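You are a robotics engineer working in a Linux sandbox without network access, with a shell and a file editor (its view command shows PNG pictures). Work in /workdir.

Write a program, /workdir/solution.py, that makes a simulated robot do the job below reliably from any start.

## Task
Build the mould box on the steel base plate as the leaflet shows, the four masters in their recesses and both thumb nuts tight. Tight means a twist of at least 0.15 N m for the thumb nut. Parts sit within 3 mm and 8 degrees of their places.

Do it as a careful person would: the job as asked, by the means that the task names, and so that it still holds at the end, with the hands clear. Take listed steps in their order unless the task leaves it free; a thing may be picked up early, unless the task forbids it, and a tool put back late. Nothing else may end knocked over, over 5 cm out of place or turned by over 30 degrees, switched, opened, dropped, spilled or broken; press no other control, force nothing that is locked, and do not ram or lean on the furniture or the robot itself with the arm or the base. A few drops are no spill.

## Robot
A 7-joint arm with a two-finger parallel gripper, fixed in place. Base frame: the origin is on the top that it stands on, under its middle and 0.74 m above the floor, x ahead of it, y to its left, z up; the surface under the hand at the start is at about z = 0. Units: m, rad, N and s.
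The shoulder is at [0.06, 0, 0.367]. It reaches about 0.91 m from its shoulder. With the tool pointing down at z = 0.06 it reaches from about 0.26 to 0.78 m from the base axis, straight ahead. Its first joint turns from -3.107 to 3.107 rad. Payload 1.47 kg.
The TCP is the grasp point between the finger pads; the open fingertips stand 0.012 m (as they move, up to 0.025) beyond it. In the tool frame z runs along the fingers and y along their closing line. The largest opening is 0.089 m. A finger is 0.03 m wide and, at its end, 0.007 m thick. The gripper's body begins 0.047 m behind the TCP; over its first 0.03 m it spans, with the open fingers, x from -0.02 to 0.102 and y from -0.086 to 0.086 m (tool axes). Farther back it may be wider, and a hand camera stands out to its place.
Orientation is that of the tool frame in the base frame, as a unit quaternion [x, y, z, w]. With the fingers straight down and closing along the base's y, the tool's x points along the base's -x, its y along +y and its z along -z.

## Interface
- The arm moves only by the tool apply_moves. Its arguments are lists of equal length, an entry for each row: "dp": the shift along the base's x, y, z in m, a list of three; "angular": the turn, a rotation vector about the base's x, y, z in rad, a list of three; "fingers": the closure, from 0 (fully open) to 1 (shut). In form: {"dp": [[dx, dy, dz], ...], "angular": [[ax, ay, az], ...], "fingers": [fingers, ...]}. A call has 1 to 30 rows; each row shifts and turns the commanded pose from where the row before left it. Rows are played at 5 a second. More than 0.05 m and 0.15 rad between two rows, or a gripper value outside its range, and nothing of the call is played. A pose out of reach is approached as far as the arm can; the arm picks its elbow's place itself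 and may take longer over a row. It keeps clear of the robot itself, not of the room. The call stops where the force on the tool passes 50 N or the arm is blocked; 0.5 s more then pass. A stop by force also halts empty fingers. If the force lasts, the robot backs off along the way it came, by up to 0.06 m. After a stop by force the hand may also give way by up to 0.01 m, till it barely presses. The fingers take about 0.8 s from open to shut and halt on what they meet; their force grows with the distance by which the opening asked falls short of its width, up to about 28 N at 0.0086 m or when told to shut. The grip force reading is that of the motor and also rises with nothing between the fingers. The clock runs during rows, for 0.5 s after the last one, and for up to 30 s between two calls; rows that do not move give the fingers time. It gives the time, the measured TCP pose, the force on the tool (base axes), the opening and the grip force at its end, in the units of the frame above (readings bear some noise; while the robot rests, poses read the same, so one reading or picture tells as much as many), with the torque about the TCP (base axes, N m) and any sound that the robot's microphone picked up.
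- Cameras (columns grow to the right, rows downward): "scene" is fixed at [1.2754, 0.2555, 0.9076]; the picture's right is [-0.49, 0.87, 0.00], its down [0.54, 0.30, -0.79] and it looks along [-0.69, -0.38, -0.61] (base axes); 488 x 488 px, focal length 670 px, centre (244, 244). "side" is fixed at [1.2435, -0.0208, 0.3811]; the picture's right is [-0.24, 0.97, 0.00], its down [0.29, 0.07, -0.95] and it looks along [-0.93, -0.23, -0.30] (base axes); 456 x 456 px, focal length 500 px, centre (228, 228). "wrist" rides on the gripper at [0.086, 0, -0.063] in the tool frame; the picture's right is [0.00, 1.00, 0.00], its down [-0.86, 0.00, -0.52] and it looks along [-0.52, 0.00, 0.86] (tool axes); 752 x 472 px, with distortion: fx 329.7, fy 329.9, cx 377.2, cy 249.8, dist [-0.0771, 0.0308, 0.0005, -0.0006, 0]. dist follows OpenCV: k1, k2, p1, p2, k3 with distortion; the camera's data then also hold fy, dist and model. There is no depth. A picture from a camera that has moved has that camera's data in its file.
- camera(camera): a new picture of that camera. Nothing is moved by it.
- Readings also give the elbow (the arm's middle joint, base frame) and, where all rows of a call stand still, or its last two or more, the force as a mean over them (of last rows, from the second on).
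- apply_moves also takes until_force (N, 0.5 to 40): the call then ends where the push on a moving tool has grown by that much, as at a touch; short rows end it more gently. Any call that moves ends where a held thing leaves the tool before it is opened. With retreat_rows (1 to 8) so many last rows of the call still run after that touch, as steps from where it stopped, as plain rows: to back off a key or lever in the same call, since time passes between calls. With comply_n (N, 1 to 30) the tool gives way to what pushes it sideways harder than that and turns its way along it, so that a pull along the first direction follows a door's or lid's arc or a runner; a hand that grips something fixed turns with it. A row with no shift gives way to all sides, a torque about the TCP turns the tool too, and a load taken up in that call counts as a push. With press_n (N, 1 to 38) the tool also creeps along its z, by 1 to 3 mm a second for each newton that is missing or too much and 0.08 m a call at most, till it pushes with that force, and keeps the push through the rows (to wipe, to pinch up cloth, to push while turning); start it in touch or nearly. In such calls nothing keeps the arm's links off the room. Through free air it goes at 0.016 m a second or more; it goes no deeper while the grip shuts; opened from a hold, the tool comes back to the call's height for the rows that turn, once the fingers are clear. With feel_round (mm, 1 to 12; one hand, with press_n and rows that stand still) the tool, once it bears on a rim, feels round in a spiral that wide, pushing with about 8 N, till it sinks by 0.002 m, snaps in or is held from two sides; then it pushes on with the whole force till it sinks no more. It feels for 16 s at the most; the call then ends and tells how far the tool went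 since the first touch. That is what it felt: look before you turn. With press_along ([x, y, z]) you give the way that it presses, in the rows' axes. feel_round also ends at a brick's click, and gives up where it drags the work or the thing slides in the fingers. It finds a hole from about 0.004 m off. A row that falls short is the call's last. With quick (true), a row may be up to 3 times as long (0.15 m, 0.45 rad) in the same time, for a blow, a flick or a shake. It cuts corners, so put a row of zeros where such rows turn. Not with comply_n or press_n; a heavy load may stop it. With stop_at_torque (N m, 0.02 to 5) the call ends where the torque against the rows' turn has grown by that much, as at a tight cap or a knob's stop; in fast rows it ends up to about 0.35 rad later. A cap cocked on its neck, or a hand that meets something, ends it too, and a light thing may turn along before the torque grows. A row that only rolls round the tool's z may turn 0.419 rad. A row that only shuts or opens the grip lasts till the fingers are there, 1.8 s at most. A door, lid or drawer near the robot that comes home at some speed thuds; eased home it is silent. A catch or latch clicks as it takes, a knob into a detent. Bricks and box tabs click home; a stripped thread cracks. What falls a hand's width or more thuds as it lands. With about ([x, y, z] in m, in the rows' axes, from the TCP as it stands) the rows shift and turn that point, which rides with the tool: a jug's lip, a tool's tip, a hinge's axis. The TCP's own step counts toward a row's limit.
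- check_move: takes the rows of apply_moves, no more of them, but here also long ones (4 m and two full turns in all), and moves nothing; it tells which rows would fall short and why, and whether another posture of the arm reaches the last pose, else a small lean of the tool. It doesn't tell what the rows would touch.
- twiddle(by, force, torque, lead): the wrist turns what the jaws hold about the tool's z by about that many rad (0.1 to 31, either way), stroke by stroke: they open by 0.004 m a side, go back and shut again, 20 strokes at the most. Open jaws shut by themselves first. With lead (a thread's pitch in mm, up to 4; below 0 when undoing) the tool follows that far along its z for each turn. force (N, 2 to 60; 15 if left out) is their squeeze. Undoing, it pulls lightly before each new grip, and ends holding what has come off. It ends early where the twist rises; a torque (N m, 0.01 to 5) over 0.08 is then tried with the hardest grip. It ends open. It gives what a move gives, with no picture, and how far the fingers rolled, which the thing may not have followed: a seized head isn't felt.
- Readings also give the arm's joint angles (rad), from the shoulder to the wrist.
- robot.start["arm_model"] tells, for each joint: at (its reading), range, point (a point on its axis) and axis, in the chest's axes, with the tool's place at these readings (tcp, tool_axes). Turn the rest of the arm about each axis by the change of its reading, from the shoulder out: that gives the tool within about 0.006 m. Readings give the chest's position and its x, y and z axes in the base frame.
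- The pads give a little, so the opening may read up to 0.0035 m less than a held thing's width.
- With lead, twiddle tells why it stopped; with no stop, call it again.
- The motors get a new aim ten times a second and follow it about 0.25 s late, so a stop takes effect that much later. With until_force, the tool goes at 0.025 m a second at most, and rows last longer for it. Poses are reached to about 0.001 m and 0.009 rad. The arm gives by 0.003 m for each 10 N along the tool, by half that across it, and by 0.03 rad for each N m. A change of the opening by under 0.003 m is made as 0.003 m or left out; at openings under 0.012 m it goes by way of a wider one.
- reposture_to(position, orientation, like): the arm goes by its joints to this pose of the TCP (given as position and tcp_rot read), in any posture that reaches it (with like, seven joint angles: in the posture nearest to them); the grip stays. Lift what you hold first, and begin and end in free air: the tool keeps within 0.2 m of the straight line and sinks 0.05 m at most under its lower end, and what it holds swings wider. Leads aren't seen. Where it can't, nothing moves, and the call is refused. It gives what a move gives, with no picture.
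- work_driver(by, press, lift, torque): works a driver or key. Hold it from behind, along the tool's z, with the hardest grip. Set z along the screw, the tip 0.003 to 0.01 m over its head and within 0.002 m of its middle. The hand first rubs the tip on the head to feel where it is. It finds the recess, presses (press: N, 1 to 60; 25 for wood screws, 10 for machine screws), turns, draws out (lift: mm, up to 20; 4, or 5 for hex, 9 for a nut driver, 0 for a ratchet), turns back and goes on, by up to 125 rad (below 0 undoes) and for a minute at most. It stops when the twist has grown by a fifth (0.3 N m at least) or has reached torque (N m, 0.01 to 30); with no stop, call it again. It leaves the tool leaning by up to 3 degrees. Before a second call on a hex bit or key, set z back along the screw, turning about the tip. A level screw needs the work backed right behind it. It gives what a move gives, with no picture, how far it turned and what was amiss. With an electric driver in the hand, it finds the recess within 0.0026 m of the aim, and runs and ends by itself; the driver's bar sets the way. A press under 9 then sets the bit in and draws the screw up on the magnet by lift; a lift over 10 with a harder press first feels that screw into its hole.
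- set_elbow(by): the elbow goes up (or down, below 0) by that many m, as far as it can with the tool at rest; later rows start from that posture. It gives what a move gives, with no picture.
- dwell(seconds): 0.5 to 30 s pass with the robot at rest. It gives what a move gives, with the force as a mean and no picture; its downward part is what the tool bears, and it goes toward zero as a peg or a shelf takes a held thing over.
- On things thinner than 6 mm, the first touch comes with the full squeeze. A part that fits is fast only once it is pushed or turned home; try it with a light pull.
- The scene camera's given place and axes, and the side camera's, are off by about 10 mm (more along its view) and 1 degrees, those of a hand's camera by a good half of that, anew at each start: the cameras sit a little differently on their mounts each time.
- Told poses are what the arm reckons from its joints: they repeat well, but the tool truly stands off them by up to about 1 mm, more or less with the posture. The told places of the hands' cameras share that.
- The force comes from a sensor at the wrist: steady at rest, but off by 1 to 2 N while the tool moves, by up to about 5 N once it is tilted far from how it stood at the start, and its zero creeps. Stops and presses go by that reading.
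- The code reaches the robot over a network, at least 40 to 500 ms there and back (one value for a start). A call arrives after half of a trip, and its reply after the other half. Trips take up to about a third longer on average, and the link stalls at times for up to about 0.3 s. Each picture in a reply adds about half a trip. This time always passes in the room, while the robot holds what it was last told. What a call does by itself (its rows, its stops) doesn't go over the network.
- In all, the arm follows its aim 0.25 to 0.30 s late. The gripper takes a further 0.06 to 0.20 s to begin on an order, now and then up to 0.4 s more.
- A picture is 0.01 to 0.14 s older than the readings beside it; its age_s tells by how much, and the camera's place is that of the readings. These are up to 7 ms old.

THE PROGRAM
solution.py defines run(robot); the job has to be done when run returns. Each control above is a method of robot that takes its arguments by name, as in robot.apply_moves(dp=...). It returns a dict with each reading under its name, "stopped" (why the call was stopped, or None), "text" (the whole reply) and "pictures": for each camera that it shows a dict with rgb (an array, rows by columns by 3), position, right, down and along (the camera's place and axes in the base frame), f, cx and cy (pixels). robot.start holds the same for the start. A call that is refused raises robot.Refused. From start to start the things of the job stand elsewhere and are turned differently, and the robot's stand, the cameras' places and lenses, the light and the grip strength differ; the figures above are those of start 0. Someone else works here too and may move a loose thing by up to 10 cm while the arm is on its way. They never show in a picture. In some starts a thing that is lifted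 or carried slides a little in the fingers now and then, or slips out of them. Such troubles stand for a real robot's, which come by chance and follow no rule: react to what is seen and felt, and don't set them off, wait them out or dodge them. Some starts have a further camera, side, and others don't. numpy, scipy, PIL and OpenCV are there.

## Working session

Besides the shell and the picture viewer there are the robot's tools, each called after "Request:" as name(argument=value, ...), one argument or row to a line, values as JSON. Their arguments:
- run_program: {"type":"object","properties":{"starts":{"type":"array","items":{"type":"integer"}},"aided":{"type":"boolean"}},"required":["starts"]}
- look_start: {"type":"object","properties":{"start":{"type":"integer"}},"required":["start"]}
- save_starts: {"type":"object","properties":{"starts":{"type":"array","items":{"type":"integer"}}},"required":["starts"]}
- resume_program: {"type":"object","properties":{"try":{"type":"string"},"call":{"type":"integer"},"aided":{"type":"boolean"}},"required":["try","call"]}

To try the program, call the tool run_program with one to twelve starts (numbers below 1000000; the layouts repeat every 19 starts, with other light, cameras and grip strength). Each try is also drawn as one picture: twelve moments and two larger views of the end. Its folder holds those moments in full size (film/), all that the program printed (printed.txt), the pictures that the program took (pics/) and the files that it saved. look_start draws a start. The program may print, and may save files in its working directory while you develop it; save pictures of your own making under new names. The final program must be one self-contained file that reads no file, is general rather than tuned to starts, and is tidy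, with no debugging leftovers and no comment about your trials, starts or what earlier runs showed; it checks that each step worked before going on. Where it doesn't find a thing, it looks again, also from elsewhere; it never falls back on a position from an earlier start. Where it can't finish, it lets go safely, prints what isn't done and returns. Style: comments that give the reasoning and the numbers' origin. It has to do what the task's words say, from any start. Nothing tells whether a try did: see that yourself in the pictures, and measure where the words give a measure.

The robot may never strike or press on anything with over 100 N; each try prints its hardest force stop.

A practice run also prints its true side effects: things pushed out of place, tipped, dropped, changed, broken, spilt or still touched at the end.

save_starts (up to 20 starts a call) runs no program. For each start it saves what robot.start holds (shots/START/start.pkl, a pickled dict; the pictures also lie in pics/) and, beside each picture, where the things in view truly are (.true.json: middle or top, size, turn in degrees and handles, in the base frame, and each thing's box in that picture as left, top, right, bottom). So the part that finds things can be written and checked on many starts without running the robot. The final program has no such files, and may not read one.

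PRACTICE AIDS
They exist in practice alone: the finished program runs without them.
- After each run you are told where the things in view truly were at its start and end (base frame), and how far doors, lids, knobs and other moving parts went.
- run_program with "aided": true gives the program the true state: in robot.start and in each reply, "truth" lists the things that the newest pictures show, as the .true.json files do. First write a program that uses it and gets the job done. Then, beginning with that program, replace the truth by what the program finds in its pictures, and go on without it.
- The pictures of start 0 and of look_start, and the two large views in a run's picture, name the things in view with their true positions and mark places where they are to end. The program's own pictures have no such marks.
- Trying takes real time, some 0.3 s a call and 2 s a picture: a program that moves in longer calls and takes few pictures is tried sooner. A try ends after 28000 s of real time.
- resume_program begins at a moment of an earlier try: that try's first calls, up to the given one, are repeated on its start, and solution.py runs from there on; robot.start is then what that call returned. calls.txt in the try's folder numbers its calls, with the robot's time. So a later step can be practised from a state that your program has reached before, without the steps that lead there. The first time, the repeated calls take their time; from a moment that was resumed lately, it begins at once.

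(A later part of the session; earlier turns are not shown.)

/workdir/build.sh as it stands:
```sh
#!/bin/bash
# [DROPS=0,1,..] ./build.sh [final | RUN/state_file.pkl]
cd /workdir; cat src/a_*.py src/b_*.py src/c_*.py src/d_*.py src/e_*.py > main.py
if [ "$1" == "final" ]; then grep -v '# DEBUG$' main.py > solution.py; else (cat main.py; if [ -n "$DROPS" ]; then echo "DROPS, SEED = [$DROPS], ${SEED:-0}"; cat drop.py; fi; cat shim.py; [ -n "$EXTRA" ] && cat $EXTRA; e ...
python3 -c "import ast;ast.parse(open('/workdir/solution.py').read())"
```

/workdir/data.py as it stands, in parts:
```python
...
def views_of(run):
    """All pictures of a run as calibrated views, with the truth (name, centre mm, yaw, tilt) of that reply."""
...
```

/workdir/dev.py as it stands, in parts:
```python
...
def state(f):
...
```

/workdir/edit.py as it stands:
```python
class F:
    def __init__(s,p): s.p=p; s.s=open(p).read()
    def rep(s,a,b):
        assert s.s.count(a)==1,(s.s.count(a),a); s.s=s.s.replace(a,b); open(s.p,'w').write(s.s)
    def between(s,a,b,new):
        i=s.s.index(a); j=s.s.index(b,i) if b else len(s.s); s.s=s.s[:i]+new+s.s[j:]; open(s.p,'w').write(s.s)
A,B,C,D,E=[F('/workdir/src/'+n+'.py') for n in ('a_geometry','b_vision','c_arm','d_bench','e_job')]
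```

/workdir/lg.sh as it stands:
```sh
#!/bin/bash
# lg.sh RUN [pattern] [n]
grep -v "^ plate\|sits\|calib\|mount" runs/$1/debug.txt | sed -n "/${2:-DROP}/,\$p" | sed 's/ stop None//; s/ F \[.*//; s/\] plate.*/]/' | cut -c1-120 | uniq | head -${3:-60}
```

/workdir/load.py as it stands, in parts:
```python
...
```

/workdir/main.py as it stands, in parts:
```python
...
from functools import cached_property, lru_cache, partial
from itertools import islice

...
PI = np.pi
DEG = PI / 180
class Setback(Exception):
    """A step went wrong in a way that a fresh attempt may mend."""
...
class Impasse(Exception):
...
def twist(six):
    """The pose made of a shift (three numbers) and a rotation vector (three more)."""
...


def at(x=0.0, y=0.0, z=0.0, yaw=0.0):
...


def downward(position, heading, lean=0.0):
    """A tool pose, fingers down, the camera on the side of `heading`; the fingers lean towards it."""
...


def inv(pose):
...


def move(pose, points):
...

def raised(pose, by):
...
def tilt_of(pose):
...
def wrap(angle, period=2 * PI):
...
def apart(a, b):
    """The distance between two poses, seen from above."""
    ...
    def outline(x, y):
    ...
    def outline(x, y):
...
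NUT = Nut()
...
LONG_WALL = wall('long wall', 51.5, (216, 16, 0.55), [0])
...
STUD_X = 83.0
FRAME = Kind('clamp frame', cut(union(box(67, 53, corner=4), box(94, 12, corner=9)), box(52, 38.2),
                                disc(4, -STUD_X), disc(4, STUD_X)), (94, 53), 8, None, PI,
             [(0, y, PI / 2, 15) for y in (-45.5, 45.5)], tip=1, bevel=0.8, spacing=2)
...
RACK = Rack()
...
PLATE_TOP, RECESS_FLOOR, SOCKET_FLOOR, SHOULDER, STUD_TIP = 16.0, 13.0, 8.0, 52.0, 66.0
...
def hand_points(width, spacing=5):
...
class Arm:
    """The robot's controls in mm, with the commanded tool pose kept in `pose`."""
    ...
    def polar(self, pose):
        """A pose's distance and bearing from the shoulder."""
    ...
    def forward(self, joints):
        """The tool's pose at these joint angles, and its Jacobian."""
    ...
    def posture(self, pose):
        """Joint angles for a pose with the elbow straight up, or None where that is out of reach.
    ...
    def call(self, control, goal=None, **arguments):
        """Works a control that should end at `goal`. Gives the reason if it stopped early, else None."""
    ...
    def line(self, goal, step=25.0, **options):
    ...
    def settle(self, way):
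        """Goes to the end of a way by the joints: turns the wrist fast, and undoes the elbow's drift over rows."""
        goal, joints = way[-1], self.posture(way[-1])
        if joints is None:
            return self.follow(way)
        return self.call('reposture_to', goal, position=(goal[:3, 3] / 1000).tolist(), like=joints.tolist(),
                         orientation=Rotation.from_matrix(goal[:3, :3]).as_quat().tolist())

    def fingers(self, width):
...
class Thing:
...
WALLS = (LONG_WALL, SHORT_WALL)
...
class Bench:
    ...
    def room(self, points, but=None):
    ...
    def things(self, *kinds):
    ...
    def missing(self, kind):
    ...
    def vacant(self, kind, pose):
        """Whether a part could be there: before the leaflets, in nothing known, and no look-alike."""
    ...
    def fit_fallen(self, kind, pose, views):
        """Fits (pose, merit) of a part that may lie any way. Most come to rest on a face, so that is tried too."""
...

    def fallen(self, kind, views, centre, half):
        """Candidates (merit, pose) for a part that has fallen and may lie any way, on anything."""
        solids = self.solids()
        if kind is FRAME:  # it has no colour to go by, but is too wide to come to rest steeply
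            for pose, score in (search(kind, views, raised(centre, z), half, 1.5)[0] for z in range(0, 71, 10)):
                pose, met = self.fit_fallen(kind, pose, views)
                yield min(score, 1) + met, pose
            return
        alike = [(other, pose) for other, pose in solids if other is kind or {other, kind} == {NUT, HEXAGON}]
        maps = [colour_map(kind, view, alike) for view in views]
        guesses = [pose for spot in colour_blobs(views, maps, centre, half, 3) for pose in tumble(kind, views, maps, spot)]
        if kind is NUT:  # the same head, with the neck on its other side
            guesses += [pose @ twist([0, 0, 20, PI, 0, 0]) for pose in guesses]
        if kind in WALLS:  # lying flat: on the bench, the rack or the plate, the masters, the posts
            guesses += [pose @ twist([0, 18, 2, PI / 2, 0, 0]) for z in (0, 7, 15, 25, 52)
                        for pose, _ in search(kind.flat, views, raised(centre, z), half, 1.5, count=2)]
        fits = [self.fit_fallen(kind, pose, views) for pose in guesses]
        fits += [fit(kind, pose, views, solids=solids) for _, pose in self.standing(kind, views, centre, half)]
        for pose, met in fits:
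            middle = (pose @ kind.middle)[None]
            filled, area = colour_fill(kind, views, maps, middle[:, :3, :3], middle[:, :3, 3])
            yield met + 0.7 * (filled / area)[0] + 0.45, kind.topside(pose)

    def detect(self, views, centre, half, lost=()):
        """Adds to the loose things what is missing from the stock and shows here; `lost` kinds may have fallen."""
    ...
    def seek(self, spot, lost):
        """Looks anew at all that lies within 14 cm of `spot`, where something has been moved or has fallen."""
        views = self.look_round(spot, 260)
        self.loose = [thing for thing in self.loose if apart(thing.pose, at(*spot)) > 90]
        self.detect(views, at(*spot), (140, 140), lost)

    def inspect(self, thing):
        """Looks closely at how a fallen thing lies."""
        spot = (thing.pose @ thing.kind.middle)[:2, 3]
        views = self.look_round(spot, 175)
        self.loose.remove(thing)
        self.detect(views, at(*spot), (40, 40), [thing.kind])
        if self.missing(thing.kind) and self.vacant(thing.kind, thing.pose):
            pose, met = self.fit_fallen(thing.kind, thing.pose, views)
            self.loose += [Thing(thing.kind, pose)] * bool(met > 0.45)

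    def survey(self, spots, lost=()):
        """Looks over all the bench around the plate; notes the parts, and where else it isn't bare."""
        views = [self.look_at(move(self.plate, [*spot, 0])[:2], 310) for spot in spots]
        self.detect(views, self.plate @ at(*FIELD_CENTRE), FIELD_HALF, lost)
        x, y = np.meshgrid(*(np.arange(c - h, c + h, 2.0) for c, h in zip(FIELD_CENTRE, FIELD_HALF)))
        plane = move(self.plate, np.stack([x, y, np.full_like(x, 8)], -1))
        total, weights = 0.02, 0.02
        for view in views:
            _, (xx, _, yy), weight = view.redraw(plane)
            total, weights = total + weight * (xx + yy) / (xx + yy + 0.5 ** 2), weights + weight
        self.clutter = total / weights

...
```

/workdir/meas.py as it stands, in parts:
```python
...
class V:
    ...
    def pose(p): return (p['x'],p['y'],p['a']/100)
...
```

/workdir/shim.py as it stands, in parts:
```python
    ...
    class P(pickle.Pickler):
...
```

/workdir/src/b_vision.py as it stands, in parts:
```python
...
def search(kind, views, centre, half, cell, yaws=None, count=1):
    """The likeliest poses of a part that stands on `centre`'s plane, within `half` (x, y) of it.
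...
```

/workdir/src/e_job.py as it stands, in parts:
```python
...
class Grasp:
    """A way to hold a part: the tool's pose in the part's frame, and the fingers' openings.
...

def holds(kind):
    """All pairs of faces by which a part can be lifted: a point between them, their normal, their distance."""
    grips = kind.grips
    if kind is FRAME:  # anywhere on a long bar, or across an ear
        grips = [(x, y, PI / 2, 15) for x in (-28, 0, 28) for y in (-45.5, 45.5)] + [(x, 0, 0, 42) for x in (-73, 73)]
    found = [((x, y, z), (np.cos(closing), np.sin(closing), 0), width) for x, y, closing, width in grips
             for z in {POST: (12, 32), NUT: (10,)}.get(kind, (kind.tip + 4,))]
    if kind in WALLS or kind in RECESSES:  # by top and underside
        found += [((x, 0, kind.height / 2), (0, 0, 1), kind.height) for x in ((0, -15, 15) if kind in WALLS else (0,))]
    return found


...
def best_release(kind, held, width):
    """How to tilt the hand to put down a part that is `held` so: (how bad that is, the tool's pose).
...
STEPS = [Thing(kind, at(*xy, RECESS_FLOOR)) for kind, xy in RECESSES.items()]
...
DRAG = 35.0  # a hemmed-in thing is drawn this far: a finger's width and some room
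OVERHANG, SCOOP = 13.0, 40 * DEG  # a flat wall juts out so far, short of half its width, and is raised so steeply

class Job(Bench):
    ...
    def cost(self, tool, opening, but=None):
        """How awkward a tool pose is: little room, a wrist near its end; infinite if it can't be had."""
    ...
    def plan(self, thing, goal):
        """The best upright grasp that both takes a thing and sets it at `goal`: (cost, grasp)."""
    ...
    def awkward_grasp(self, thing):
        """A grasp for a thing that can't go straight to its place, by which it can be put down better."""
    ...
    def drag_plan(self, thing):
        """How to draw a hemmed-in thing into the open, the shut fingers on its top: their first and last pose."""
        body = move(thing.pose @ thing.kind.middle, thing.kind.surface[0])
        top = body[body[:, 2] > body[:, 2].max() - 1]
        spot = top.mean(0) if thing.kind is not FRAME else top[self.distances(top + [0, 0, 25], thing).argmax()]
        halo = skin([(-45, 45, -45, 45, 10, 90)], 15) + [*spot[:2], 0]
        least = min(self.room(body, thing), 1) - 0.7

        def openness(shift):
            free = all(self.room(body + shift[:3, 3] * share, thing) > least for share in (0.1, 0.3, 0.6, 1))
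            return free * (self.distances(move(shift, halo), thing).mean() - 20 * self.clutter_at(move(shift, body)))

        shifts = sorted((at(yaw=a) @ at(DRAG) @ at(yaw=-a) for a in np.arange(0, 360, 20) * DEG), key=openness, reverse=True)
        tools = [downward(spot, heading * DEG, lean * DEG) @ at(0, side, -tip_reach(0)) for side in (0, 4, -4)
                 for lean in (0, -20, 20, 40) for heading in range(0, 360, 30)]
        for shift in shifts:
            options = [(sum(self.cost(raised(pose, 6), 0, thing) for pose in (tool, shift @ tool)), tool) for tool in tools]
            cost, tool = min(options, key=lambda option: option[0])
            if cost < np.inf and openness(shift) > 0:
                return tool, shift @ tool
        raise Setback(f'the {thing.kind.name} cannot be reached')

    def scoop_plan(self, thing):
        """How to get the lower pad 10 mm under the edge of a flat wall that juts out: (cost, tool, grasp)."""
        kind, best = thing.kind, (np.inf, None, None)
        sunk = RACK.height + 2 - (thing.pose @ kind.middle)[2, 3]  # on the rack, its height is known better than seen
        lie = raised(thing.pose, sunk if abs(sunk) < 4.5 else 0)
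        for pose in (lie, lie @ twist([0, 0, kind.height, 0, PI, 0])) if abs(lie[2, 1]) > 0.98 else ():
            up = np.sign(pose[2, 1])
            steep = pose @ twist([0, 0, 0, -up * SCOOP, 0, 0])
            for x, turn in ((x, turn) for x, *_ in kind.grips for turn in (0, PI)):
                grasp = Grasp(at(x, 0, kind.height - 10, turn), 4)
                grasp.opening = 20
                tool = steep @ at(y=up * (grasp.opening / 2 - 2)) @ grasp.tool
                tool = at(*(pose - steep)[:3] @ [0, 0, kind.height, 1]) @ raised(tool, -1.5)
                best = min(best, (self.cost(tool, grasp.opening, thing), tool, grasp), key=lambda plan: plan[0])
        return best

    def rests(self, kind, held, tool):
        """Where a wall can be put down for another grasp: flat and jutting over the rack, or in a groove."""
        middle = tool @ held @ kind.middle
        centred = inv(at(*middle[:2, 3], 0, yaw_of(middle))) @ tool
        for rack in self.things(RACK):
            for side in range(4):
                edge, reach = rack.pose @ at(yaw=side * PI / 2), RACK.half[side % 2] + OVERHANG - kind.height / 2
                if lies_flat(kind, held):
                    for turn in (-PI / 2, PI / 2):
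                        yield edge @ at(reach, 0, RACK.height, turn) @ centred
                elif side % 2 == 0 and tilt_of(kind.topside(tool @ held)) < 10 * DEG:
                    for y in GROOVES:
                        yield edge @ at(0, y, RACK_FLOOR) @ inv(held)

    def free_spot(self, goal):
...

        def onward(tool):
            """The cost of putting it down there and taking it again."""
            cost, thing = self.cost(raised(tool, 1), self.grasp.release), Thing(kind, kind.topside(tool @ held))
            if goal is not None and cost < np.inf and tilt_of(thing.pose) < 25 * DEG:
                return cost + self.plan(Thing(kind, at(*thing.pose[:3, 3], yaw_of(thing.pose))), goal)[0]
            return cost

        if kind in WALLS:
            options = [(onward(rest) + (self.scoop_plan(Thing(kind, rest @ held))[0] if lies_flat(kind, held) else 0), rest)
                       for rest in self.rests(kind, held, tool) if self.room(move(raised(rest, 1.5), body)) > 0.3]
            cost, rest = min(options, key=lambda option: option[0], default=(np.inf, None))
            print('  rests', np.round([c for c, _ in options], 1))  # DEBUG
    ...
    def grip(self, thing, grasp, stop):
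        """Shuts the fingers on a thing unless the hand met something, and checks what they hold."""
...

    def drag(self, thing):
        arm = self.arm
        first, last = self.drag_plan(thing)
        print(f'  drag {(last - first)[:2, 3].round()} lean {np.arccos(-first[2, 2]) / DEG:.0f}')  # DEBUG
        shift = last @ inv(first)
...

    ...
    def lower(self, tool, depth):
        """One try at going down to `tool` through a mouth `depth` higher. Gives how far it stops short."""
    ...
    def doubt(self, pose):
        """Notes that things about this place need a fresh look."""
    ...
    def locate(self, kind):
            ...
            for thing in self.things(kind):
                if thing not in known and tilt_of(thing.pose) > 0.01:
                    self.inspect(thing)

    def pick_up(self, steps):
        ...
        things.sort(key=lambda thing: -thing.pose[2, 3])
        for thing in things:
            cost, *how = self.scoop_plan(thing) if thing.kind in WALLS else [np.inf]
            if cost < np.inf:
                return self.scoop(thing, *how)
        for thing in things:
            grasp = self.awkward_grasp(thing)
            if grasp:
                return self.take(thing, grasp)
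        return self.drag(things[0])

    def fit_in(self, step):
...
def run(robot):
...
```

View /tmp/a.png

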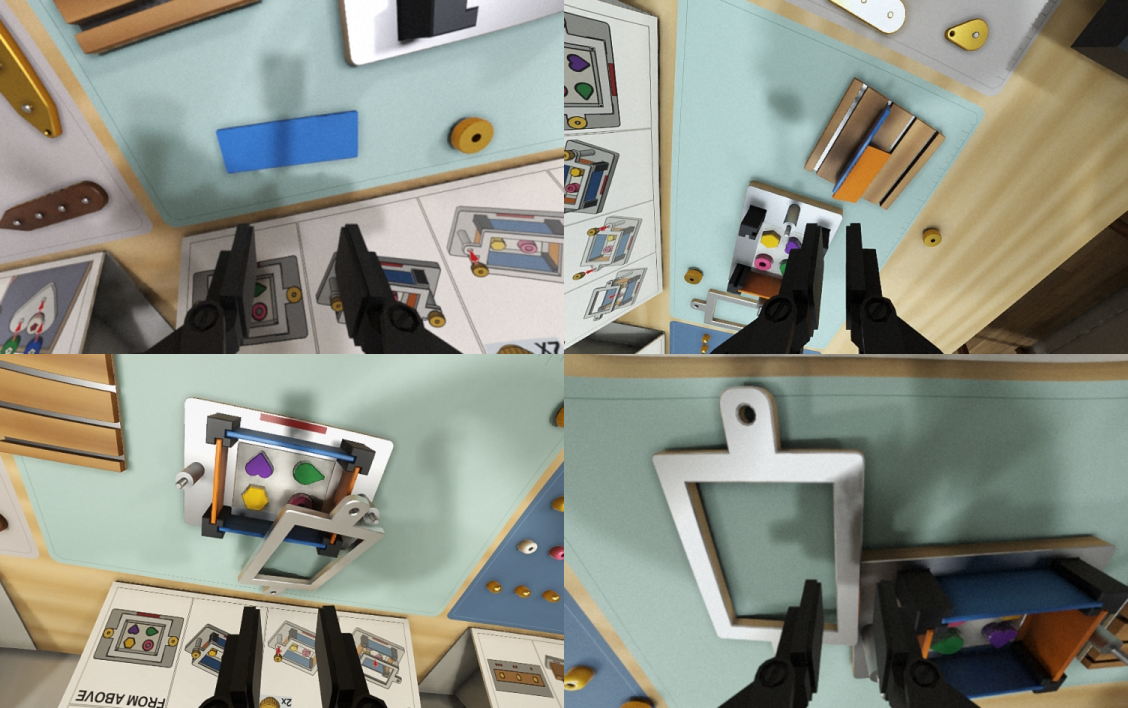

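```bash
cd /workdir; python3 - <<'EOF'
exec(open('/workdir/dev.py').read())
s,l=pickle.load(open('runs/024_start39/log.pkl','rb')); last=None
for i,(n,kw,r) in enumerate(l):
    if isinstance(r,dict):
        if 'time_s' in r: t=r['time_s']; p=r['position']
        for x in r.get('truth') or []:
            if 'base plate' in x['name'] and (last is None or abs(wrap(x['yaw']-last,360))>0.9): last=x['yaw']; print(i,n,t,x['centre'],x['yaw'],p,(r.get('stopped') or '')[:30],r.get('fingers rolled'))
j=state(sorted(glob.glob('runs/024_start43/state_11*'))[-1]); rack=j.things(RACK)[0]
print('rack in plate',move(inv(j.plate),rack.pose[:3,3]).round(),'polar',j.arm.polar(rack.pose))
w=j.things(LONG_WALL)[0]; g=j.awkward_grasp(w); j.loose.remove(w); held=inv(g.tool); _,tool=best_release(LONG_WALL,held,g.width)
for rest in list(j.rests(LONG_WALL,held,tool))[::2]:
    th=Thing(LONG_WALL,rest@held); out=[]
    oc=j.cost
    def c(tool,opening,but=None):
        pts=move(tool,hand_points(opening)); out.append((round(j.room(pts,but),1),round(pts[:,2].min()),j.arm.posture(tool) is not None,j.arm.posture(raised(tool,70)) is not None)); return oc(tool,opening,but)
    j.cost=c; j.scoop_plan(th); j.cost=oc
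    print(move(inv(j.plate),rest[:3,3]).round(),round(oc(raised(rest,1),g.release),1),[o for o in out if o[1]>0 and o[0]>-14])
EOF
./lg.sh 024_start45 "DROP clamp" 30 | grep -v "thumb\|cost\|awkward" | cut -c1-90;  python3 tr.py 024_start45 frame 1408 1420 | tail -1 | cut -c60-
```

```text
8 apply_moves 30.3 [0.524, -0.275, 0.033] 180.0 [0.5068, -0.2555, 0.1123]  None
1087 reposture_to 2649.4 [0.53, -0.263, 0.033] 173.0 [0.4404, -0.2752, 0.121]  None
rack in plate [194. -44.  -0.] polar (np.float64(318.8107159353967), np.float64(0.33772723528011217))
DROP clamp frame at [-94. -15. 109.] t 1405
Trying again: dropped clamp frame.
  clamp frame 1.32@667,-244,4/0 0.74@740,-245,4/0
  clamp frame 1.51@667,-244,12/9 1.48@666,-244,17/0
  clamp frame 1.37@667,-244,4/0 -0.93@628,-283,4/0
  clamp frame 1.44@668,-244,16/6 1.38@666,-244,16/0
  near: met 0.40 moved [-0.9  0.6 -0.1] -0.2
Trying again: the clamp frame is not where it was seen.
  clamp frame 1.33@667,-244,4/0 0.79@757,-244,4/0
  clamp frame 1.66@667,-244,12/9 1.34@667,-244,17/0
  clamp frame 1.33@667,-245,4/0 -0.94@629,-283,4/0
  clamp frame 1.41@668,-244,16/5 1.26@668,-244,17/0
  near: met 0.40 moved [-1.   0.7 -0.1] -0.1
  grip 0.0 of 42 err [1.4 0.1 3.4]
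Trying again: the fingers did not get the clamp frame.
  clamp frame 1.33@667,-288,4/0 0.81@760,-287,4/0
  clamp frame 1.67@669,-287,12/9 1.44@669,-287,12/0
  clamp frame 1.34@669,-288,4/0 -0.92@630,-326,4/0
  clamp frame 1.43@669,-287,15/6 1.42@669,-288,4/0
  near: met 0.36 moved [0.1 0.  0. ] -0.4
Trying again: the clamp frame is not where it was seen.
  clamp frame 1.36@668,-288,4/0 0.73@557,-345,4/0
  clamp frame 1.55@669,-288,12/0 1.54@669,-288,12/0
6 F [1.3, 0.6, -0.1]  ([667.0, -243.0, 12.0], -91.0, 9)Traceback (most recent call last):
  File "<stdin>", line 10, in <module>
IndexError: list index out of range
```

```bash
cd /workdir; grep -v "^  [a-z ]* [01]\.[0-9]*@\|sits" runs/024_start39/debug.txt | tail -16 | cut -c1-100 | sed 's/the twist at the wrist rose to the torque asked for/TQ/'; python3 - <<'EOF'
exec(open('/workdir/dev.py').read())
j=state(sorted(glob.glob('runs/024_start43/state_11*'))[-1]); rack=j.things(RACK)[0]
w=Thing(LONG_WALL,at(502,35,2,39*DEG)@twist([0,0,0,PI/2,0,0])@inv(LONG_WALL.middle)); j.loose.append(w)
g=j.awkward_grasp(w); j.loose.remove(w); held=inv(g.tool); _,tool=best_release(LONG_WALL,held,g.width)
for rest in list(j.rests(LONG_WALL,held,tool))[::2]:
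    th=Thing(LONG_WALL,rest@held); out=[]
    oc=j.cost
    def c(tool,opening,but=None):
        pts=move(tool,hand_points(opening)); out.append((round(float(j.room(pts,but)),1),round(pts[:,2].min()),j.arm.posture(tool) is not None,j.arm.posture(raised(tool,70)) is not None)); return oc(tool,opening,but)
    j.cost=c; j.scoop_plan(th); j.cost=oc
    print(move(inv(j.plate),rest[:3,3]).round(),rest[:2,3].round(),round(oc(raised(rest,1),g.release),1),[o for o in out if o[1]>0 and o[0]>-14])
EOF
```

```text
  near: met 0.83 moved [-0.2 -0.   0.9] -0.4
  grip 24.5 of 24.5 stop None err [0.2 0.1 0.3] F [0.4, 0.5, 2.2]
  put down at [ 501. -169.    5.] tilt 24 tool 56
Trying again: the part slipped out of the fingers.
thumb nut: cost 1.47 t 2435
  near: met 0.77 moved [-0.1  0.3  0. ] -0.0
  grip 24.5 of 24.5 stop None err [-0.1 -0.3 -0.2] F [-0.1, -0.4, 1.3]
  held 0.70 [ 0.7  0.5 -0.1] [ 0. -0. -0.] plate 0.80 [-0.2  0.5  0.2] 0.1
  lower short 4.7 err [0.  0.2] F [0.5, 0.2, -1.1] T [0.02, -0.06, -0.02]
  twiddle -3.1 19.199 None [-0.1, -0.5, 1.0] [0.1, -0.05, -0.01]
  twiddle -1.4 15.778 None [0.1, 0.1, 1.0] [-0.01, -0.02, -0.01]
  twiddle -2.1 1.449 TQ [0.1, -0.1, 1.1] [0.03, -0.
 plate 0.86 [-0.7  0.9  0.1] -0.2
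 plate 0.18 [-0.2  2.7  0.1] -0.1
Trying again: the base plate is not where it was.
The mould box is built, and both thumb nuts are tight.
  awkward 0.5 of 6
[143. -59.  40.] [386. 152.] 3.3 [(-7.3, 2, True, True), (-7.3, 2, True, True), (-7.2, 2, True, True), (-7.2, 2, True, True)]
[209. -97.  40.] [313. 133.] 3.1 [(-7.1, 2, True, True), (-7.1, 2, True, True)]
[245. -30.  40.] [335.  59.] 3.9 [(-7.3, 2, True, True), (-7.3, 2, True, True)]
[179.   9.  40.] [409.  78.] 3.1 [(-7.1, 2, False, False), (-7.1, 2, True, True), (-8.0, 2, True, True), (-8.0, 2, True, True)]
```

```bash
cd /workdir; cat > rs.py <<'EOF'
exec(open('/workdir/dev.py').read())
import io,contextlib
if os.environ.get('X'): exec(open(os.environ['X']).read())
L={}
for d in sorted(glob.glob('runs/01[789]_*')+glob.glob('runs/02[24]_*')):
    f=sorted(glob.glob(d+'/state_0[4-9]*'))
    if f: L[int(d.split('start')[1])%19]=f[-1]
for n in sorted(L):
    j=state(L[n]); j.built=STEPS[:11]; j.loose=j.things(RACK,FRAME,NUT); j.load=None; j.failed=[]; line=f'{n}:'
    for kind in WALLS:
        p=twist([0,0,0,PI/2,0,0])@inv(kind.middle); held=inv(downward([0,0,23],0))@p; _,tool=best_release(kind,held,36)
        C=[j.cost(raised(r,1),40)+j.scoop_plan(Thing(kind,r@held))[0] for r in j.rests(kind,held,tool)]
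        line+=' '+''.join('x' if min(C[k],C[k+1])==np.inf else 'o' for k in range(0,8,2))
    print(line,end=' | ')
EOF
python3 rs.py; echo; echo "SCOOP=48*DEG" > /tmp/x.py; X=/tmp/x.py python3 rs.py; echo; python3 - <<'EOF'
exec(open('/workdir/dev.py').read())
j=state(sorted(glob.glob('runs/024_start39/state_14*'))[-1]); out=[]
for f in sorted(glob.glob('runs/017*/log.pkl')+glob.glob('runs/02[24]*/log.pkl')):
    s,l=pickle.load(open(f,'rb')); a=Arm(type('R',(),{'start':s})()); prev=s
    for i,(n,kw,r) in enumerate(l):
        if isinstance(r,dict) and 'joint angles' in r:
            if n=='reposture_to':
                q0,q1=np.array(prev['joint angles']),np.array(r['joint angles']); P=[a.forward(q0+(q1-q0)*t)[0] for t in np.linspace(0,1,11)]
                out.append((round(max(np.linalg.norm((p-P[0])[:3,3]) for p in P)),round(P[0][2,3]-min(p[2,3] for p in P)),f[5:8]+f[14:16],i,round(r['time_s']-prev['time_s'],1),(q1-q0).round(1).tolist()))
            prev=r
for o in sorted(out)[-4:]+[o for o in out if o[2:4]==('02439',1087)]: print(o)
EOF
```

```text
0: xxox xxox | 1: xoxo xooo | 2: xxxx xxxx | 3: xoxx xoxx | 4: xoox xoox | 5: xxxx xxxx | 6: xoxo xoxo | 7: xxxo xxxo | 8: oxxo oxxo | 9: xxxx xoxx | 10: oxxo oxxo | 11: oxox ooox | 12: xxox xxoo | 13: oxxx oxxx | 14: xxox xoox | 15: xxox xoox | 16: oxxo oxxo | 17: xoox xoox | 18: xxox xxox | 
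0: xxox xxox | 1: xoxo xooo | 2: xxxx ooxx | 3: xoxx xoxx | 4: xoox xoox | 5: xoxx xoxx | 6: xoxo xoxo | 7: xoxo xoxo | 8: ooxo ooxo | 9: xoxx xoxx | 10: oxxo oxxo | 11: ooox oooo | 12: xxoo xxoo | 13: ooxx ooox | 14: xoox xoox | 15: xxox xoox | 16: ooxo ooxo | 17: xooo oooo | 18: xoox xoox | 
(56, 0, '01722', 3, 3.5, [-1.3, 0.5, 1.0, 0.0, 0.7, -0.3, 2.4])
(89, 0, '01720', 3, 3.6, [-1.5, 0.7, 1.1, 0.1, 0.8, -0.4, 2.4])
(103, 99, '02445', 2, 2.9, [1.6, -0.7, -1.8, 0.0, 0.6, -0.2, -0.5])
(194, 169, '02238', 3, 4.2, [1.6, -1.5, -2.1, 0.1, 0.9, -0.5, 2.4])
(40, 31, '02439', 1087, 7.5, [-1.0, -0.2, 1.0, 0.0, -0.8, -0.2, -5.7])
```

```bash
cd /workdir; python3 - <<'EOF'
exec(open('edit.py').read())
C.rep("""        return self.call('reposture_to', goal, position=(goal[:3, 3] / 1000).tolist(), like=joints.tolist(),
                         orientation=Rotation.from_matrix(goal[:3, :3]).as_quat().tolist())
""","""        # While the elbow swings back, the tool sags: by 30 mm over 1 rad, and by 50 mm at the most.
        if abs(self.swivel) > 0.4 and self.posture(raised(goal, 50)) is not None:
            return self.line(raised(self.pose, 50)) or self.reposture(raised(goal, 50)) or self.line(goal)
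        return self.reposture(goal)

    def reposture(self, goal):
        return self.call('reposture_to', goal, position=(goal[:3, 3] / 1000).tolist(), like=self.posture(goal).tolist(),
                         orientation=Rotation.from_matrix(goal[:3, :3]).as_quat().tolist())
""")
C.rep("""        goal, joints = way[-1], self.posture(way[-1])
        if joints is None:
""","""        goal = way[-1]
        if self.posture(goal) is None:
""")
D.between("    def fallen(self, kind","        alike = ",'''    def leaning_planes(self):
        """The planes in which the frame can lean on the box: on its top or, astride a corner, up to 18 mm lower."""
        tops = [(x, y, SHOULDER) for x in (-67, 67) for y in (-53, 53)] + [(x, 0, STUD_TIP) for x in (-STUD_X, STUD_X)]
        for tilt in np.array([10, 19, 28, 37]) * DEG:
            for downhill in np.linspace(0, 2 * PI, int(40 * np.sin(tilt)) + 1, endpoint=False):
                slope = at(yaw=downhill) @ twist([0, 0, 0, 0, tilt, 0])
                x, y, z = max(move(inv(slope), tops), key=lambda point: point[2])
                for sunk in (0, 9, 18):
                    yield self.plate @ slope @ at(x + 15, y / 2, z - sunk)

    def fallen_frame(self, views, centre, half):
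        """Candidates (merit, pose) for the frame. It has no colour to go by, so planes are searched for its outline."""
        found = []
        for planes, within, cell in (([raised(centre, z) for z in range(0, 71, 10)], half, 1.5),
                                     (self.leaning_planes(), (80, 100), 2.5)):
            if max((merit for merit, _ in found), default=0) < 1.6:
                guesses = [search(FRAME, views, plane, within, cell)[0] for plane in planes]
                for pose, _ in sorted(guesses, key=lambda guess: -guess[1])[:8]:
                    pose, met = self.fit_fallen(FRAME, self.fit_fallen(FRAME, pose, views)[0], views)
                    found.append((min(search(FRAME, views, pose, (2, 2), 1.5, [0])[0][1], 1) + met, pose))
        return found

    def fallen(self, kind, views, centre, half):
        """Candidates (merit, pose) for a part that has fallen and may lie any way, on anything."""
        if kind is FRAME:
            yield from self.fallen_frame(views, centre, half)
            return
        solids = self.solids()
''')
D.rep("""        self.loose = [thing for thing in self.loose if apart(thing.pose, at(*spot)) > 90]
        self.detect(views, at(*spot), (140, 140), lost)
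""","""        former = [thing for thing in self.loose if apart(thing.pose, at(*spot)) < 90]
        self.loose = [thing for thing in self.loose if thing not in former]
        self.detect(views, at(*spot), (140, 140), lost)
        for thing in former:
            self.recall(thing, views)

    def recall(self, thing, views):
        \"\"\"Keeps a thing that wasn't found anew, say half hidden by a fallen one, if it still shows where it was.\"\"\"
        kind = thing.kind
        if self.missing(kind) and self.vacant(kind, thing.pose):
            pose, met = self.fit_fallen(kind, thing.pose, views)
            print(f'  recall {kind.name} {met:.2f}')  # DEBUG
            if met > 0.5:
                self.loose.append(Thing(kind, pose))
""")
D.between("        if self.missing(thing.kind) and self.vacant(thing.kind, thing.pose):","    def survey(","        self.recall(thing, views)\n\n")
E.rep("if thing not in known and tilt_of(thing.pose) > 0.01:","if thing not in known and tilt_of(thing.pose) > 0.01 and max(kind.half) < 20:")
D.rep('"""Looks closely at how a fallen thing lies."""','"""Looks closely at how a small fallen thing lies."""')
# walls: more places to hold, steeper scoop
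E.rep("""def holds(kind):""","""def wall_spots(kind):
    \"\"\"Where along a wall it can be held: first as for setting it in, then at its middle and ends.\"\"\"
    return list(dict.fromkeys([x for x, *_ in kind.grips] + [0, kind.half[0] - 12, 12 - kind.half[0]]))


def holds(kind):""")
E.rep("""    found = [((x, y, z), (np.cos(closing)""","""    if kind in WALLS:
        grips = [(x, 0, PI / 2, 4) for x in wall_spots(kind)]
    found = [((x, y, z), (np.cos(closing)""")
E.between("            steep = pose @ twist([0, 0, 0, -up * SCOOP","    def rests(",'''            for slope, x, turn in product(SCOOPS, wall_spots(kind), (0, PI)):
                grasp, steep = Grasp(at(x, 0, kind.height - 10, turn), 4), pose @ twist([0, 0, 0, -up * slope, 0, 0])
                grasp.opening = 15.3 / np.cos(slope)  # the upper fingertip passes 3 mm over the wall
                tool = steep @ at(y=up * (grasp.opening / 2 - 2)) @ grasp.tool
                tool = at(*(pose - steep)[:3] @ [0, 0, kind.height, 1]) @ raised(tool, -1.5)
                second_best = 2 * (slope > SCOOPS[0]) + 2 * (x not in [grip[0] for grip in kind.grips])
                if second_best < best[0]:
                    cost = self.cost(tool, grasp.opening, thing) + second_best
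                    best = min(best, (cost, tool, grasp), key=lambda plan: plan[0])
        return best

''')
E.rep("OVERHANG, SCOOP = 13.0, 40 * DEG  # a flat wall juts out so far, short of half its width, and is raised so steeply",
"OVERHANG = 13.0  # a flat wall is laid to jut out so far, short of half its width\nSCOOPS = (40 * DEG, 48 * DEG)  # slopes of the pad that goes under it: the flattest that clears the bench, and one for cramped places")
E.rep("""                    for turn in (-PI / 2, PI / 2):
                        yield edge @ at(reach, 0, RACK.height, turn) @ centred""","""                    for along, turn in product((0, -25, 25), (-PI / 2, PI / 2)):
                        yield edge @ at(reach, along, RACK.height, turn) @ centred""")
A.rep("import islice","import islice, product")
# drag: any of the things
E.rep("""                return tool, shift @ tool
        raise Setback(f'the {thing.kind.name} cannot be reached')
""","""                return tool, shift @ tool
        return None
""")
E.rep("""    def drag(self, thing):
        arm = self.arm
        first, last = self.drag_plan(thing)
""","""    def drag(self, thing, first, last):
        arm = self.arm
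""")
E.rep("""        return self.drag(things[0])
""","""        for thing in things:
            poses = self.drag_plan(thing)
            if poses:
                return self.drag(thing, *poses)
        self.doubt(things[0].pose)
        raise Setback(f'the {things[0].kind.name} cannot be reached')
""")
EOF
./build.sh; sed -i "s/min(C\[k\],C\[k+1\])==np.inf else 'o' for k in range(0,8,2)/min(C[k:k+6])==np.inf else 'o' for k in range(0,24,6)/" rs.py; cat > ef.py <<'EOF'
exec(open('data.py').read())
from multiprocessing import Pool
cv2.setNumThreads(1)
def one(run):
    j,V=views_of(run); out=[]; seen=set()
    for st in sorted(glob.glob(run+'/state_12*'),key=callno)[1:]:
        W=[v for v in V if v.state==st][:3]; j=state(st)
        if len(W)<3 or not j.stale or any(v.held for v in W): continue
        T=[t for v in W for t in v.truth if t['name']=='clamp frame']
        if not T: continue
        t=T[0]; c=np.array(t['centre'])*1000; key=tuple((c/5).round())
        if key in seen: continue
        seen.add(key); j.load=None; j.loose=[x for x in j.loose if x.kind is not FRAME]; t0=time.time()
        F=sorted([f for f in j.fallen(FRAME,W,at(*j.stale[-1][:2,3]),(140,140)) if j.vacant(FRAME,f[1])],key=lambda f:-f[0])
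        m,p=F[0]; out.append(f"{run[5:8]+run[-2:]} z{c[2]:.0f}/{t['tilt']} {m:.2f} {((p@FRAME.middle)[:3,3]-c).round(1)} {tilt_of(p)/DEG:.0f} {time.time()-t0:.0f}s")
    return out
print('\n'.join(sum(Pool(2).map(one,[f'runs/024_start{n}' for n in (41,45,39,42)],1),[])))
EOF
timeout 560 python3 ef.py
```

```text
02441 z39/26 1.75 [-1.2 -1.   0.3] 26 88s
02445 z12/9 1.60 [ 0.  -1.1  0.5] 9 15s
02445 z12/9 1.66 [-0.2 -1.3  0.1] 9 13s
02439 z12/8 1.68 [-0.9  0.6 -0.4] 7 15s
02442 z15/8 1.73 [-0.2 -0.7  0.5] 9 20s
```

```bash
cd /workdir; timeout 560 python3 rs.py
```

```text
0: oooo oxoo | 1: oooo oooo | 2: ooox ooox | 3: ooxx xoxx | 4: ooox xoox | 5: oooo ooxo | 6: oooo ooxo | 7: oooo ooxo | 8: ooxo ooxo | 9: ooox ooox | 10: oxoo oxxo | 11: oooo oooo | 12: oooo oooo | 13: oooo ooxx | 14: xoox xoox | 15: xoox xoox | 16: oooo ooxo | 17: oooo oooo | 18: xoox xoox | 
```

```bash
cd /workdir; ls; wc -l src/*.py; cat build.sh; nproc
```

```text
__pycache__
build.sh
data.py
dev.py
drop.py
drop_old.py
edit.py
ef.py
ev.py
ew.py
explib.py
g2.py
lg.sh
load.py
m1.py
m2.py
m3.py
m4.py
m5.py
m6.py
main.py
meas.py
mk.py
mkdrop.py
n1.py
n2.py
p1.py
par2.pkl
par3.pkl
pics
pq.py
q1.py
q2.py
q3.py
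q4.py
r1.py
r2.py
r3.py
r4.py
r5.py
rs.py
runs
shim.py
shots
slides.py
slips.py
sm.sh
solution.py
src
src_v1
src_v2
src_v3
src_v4
start0
t1.py
t10.py
t11.py
t12.py
t13.py
t14.py
t15.py
t16.py
t17.py
t18.py
t19.py
t2.py
t20.py
t3.py
t4.py
t5.py
t6.py
t7.py
t8.py
t9.py
tr.py
truth.py
view.py
vw.py
w1.py
x_dropall.py
x_slot.py
x_walls.py
  392 src/a_geometry.py
  290 src/b_vision.py
  130 src/c_arm.py
  363 src/d_bench.py
  655 src/e_job.py
 1830 total
#!/bin/bash
# [DROPS=0,1,..] ./build.sh [final | RUN/state_file.pkl]
cd /workdir; cat src/a_*.py src/b_*.py src/c_*.py src/d_*.py src/e_*.py > main.py
if [ "$1" == "final" ]; then grep -v '# DEBUG$' main.py > solution.py; else (cat main.py; if [ -n "$DROPS" ]; then echo "DROPS, SEED = [$DROPS], ${SEED:-0}"; cat drop.py; fi; cat shim.py; [ -n "$EXTRA" ] && cat $EXTRA; echo "RESUME = '$1'") > solution.py; fi
python3 -c "import ast;ast.parse(open('/workdir/solution.py').read())"
2
```

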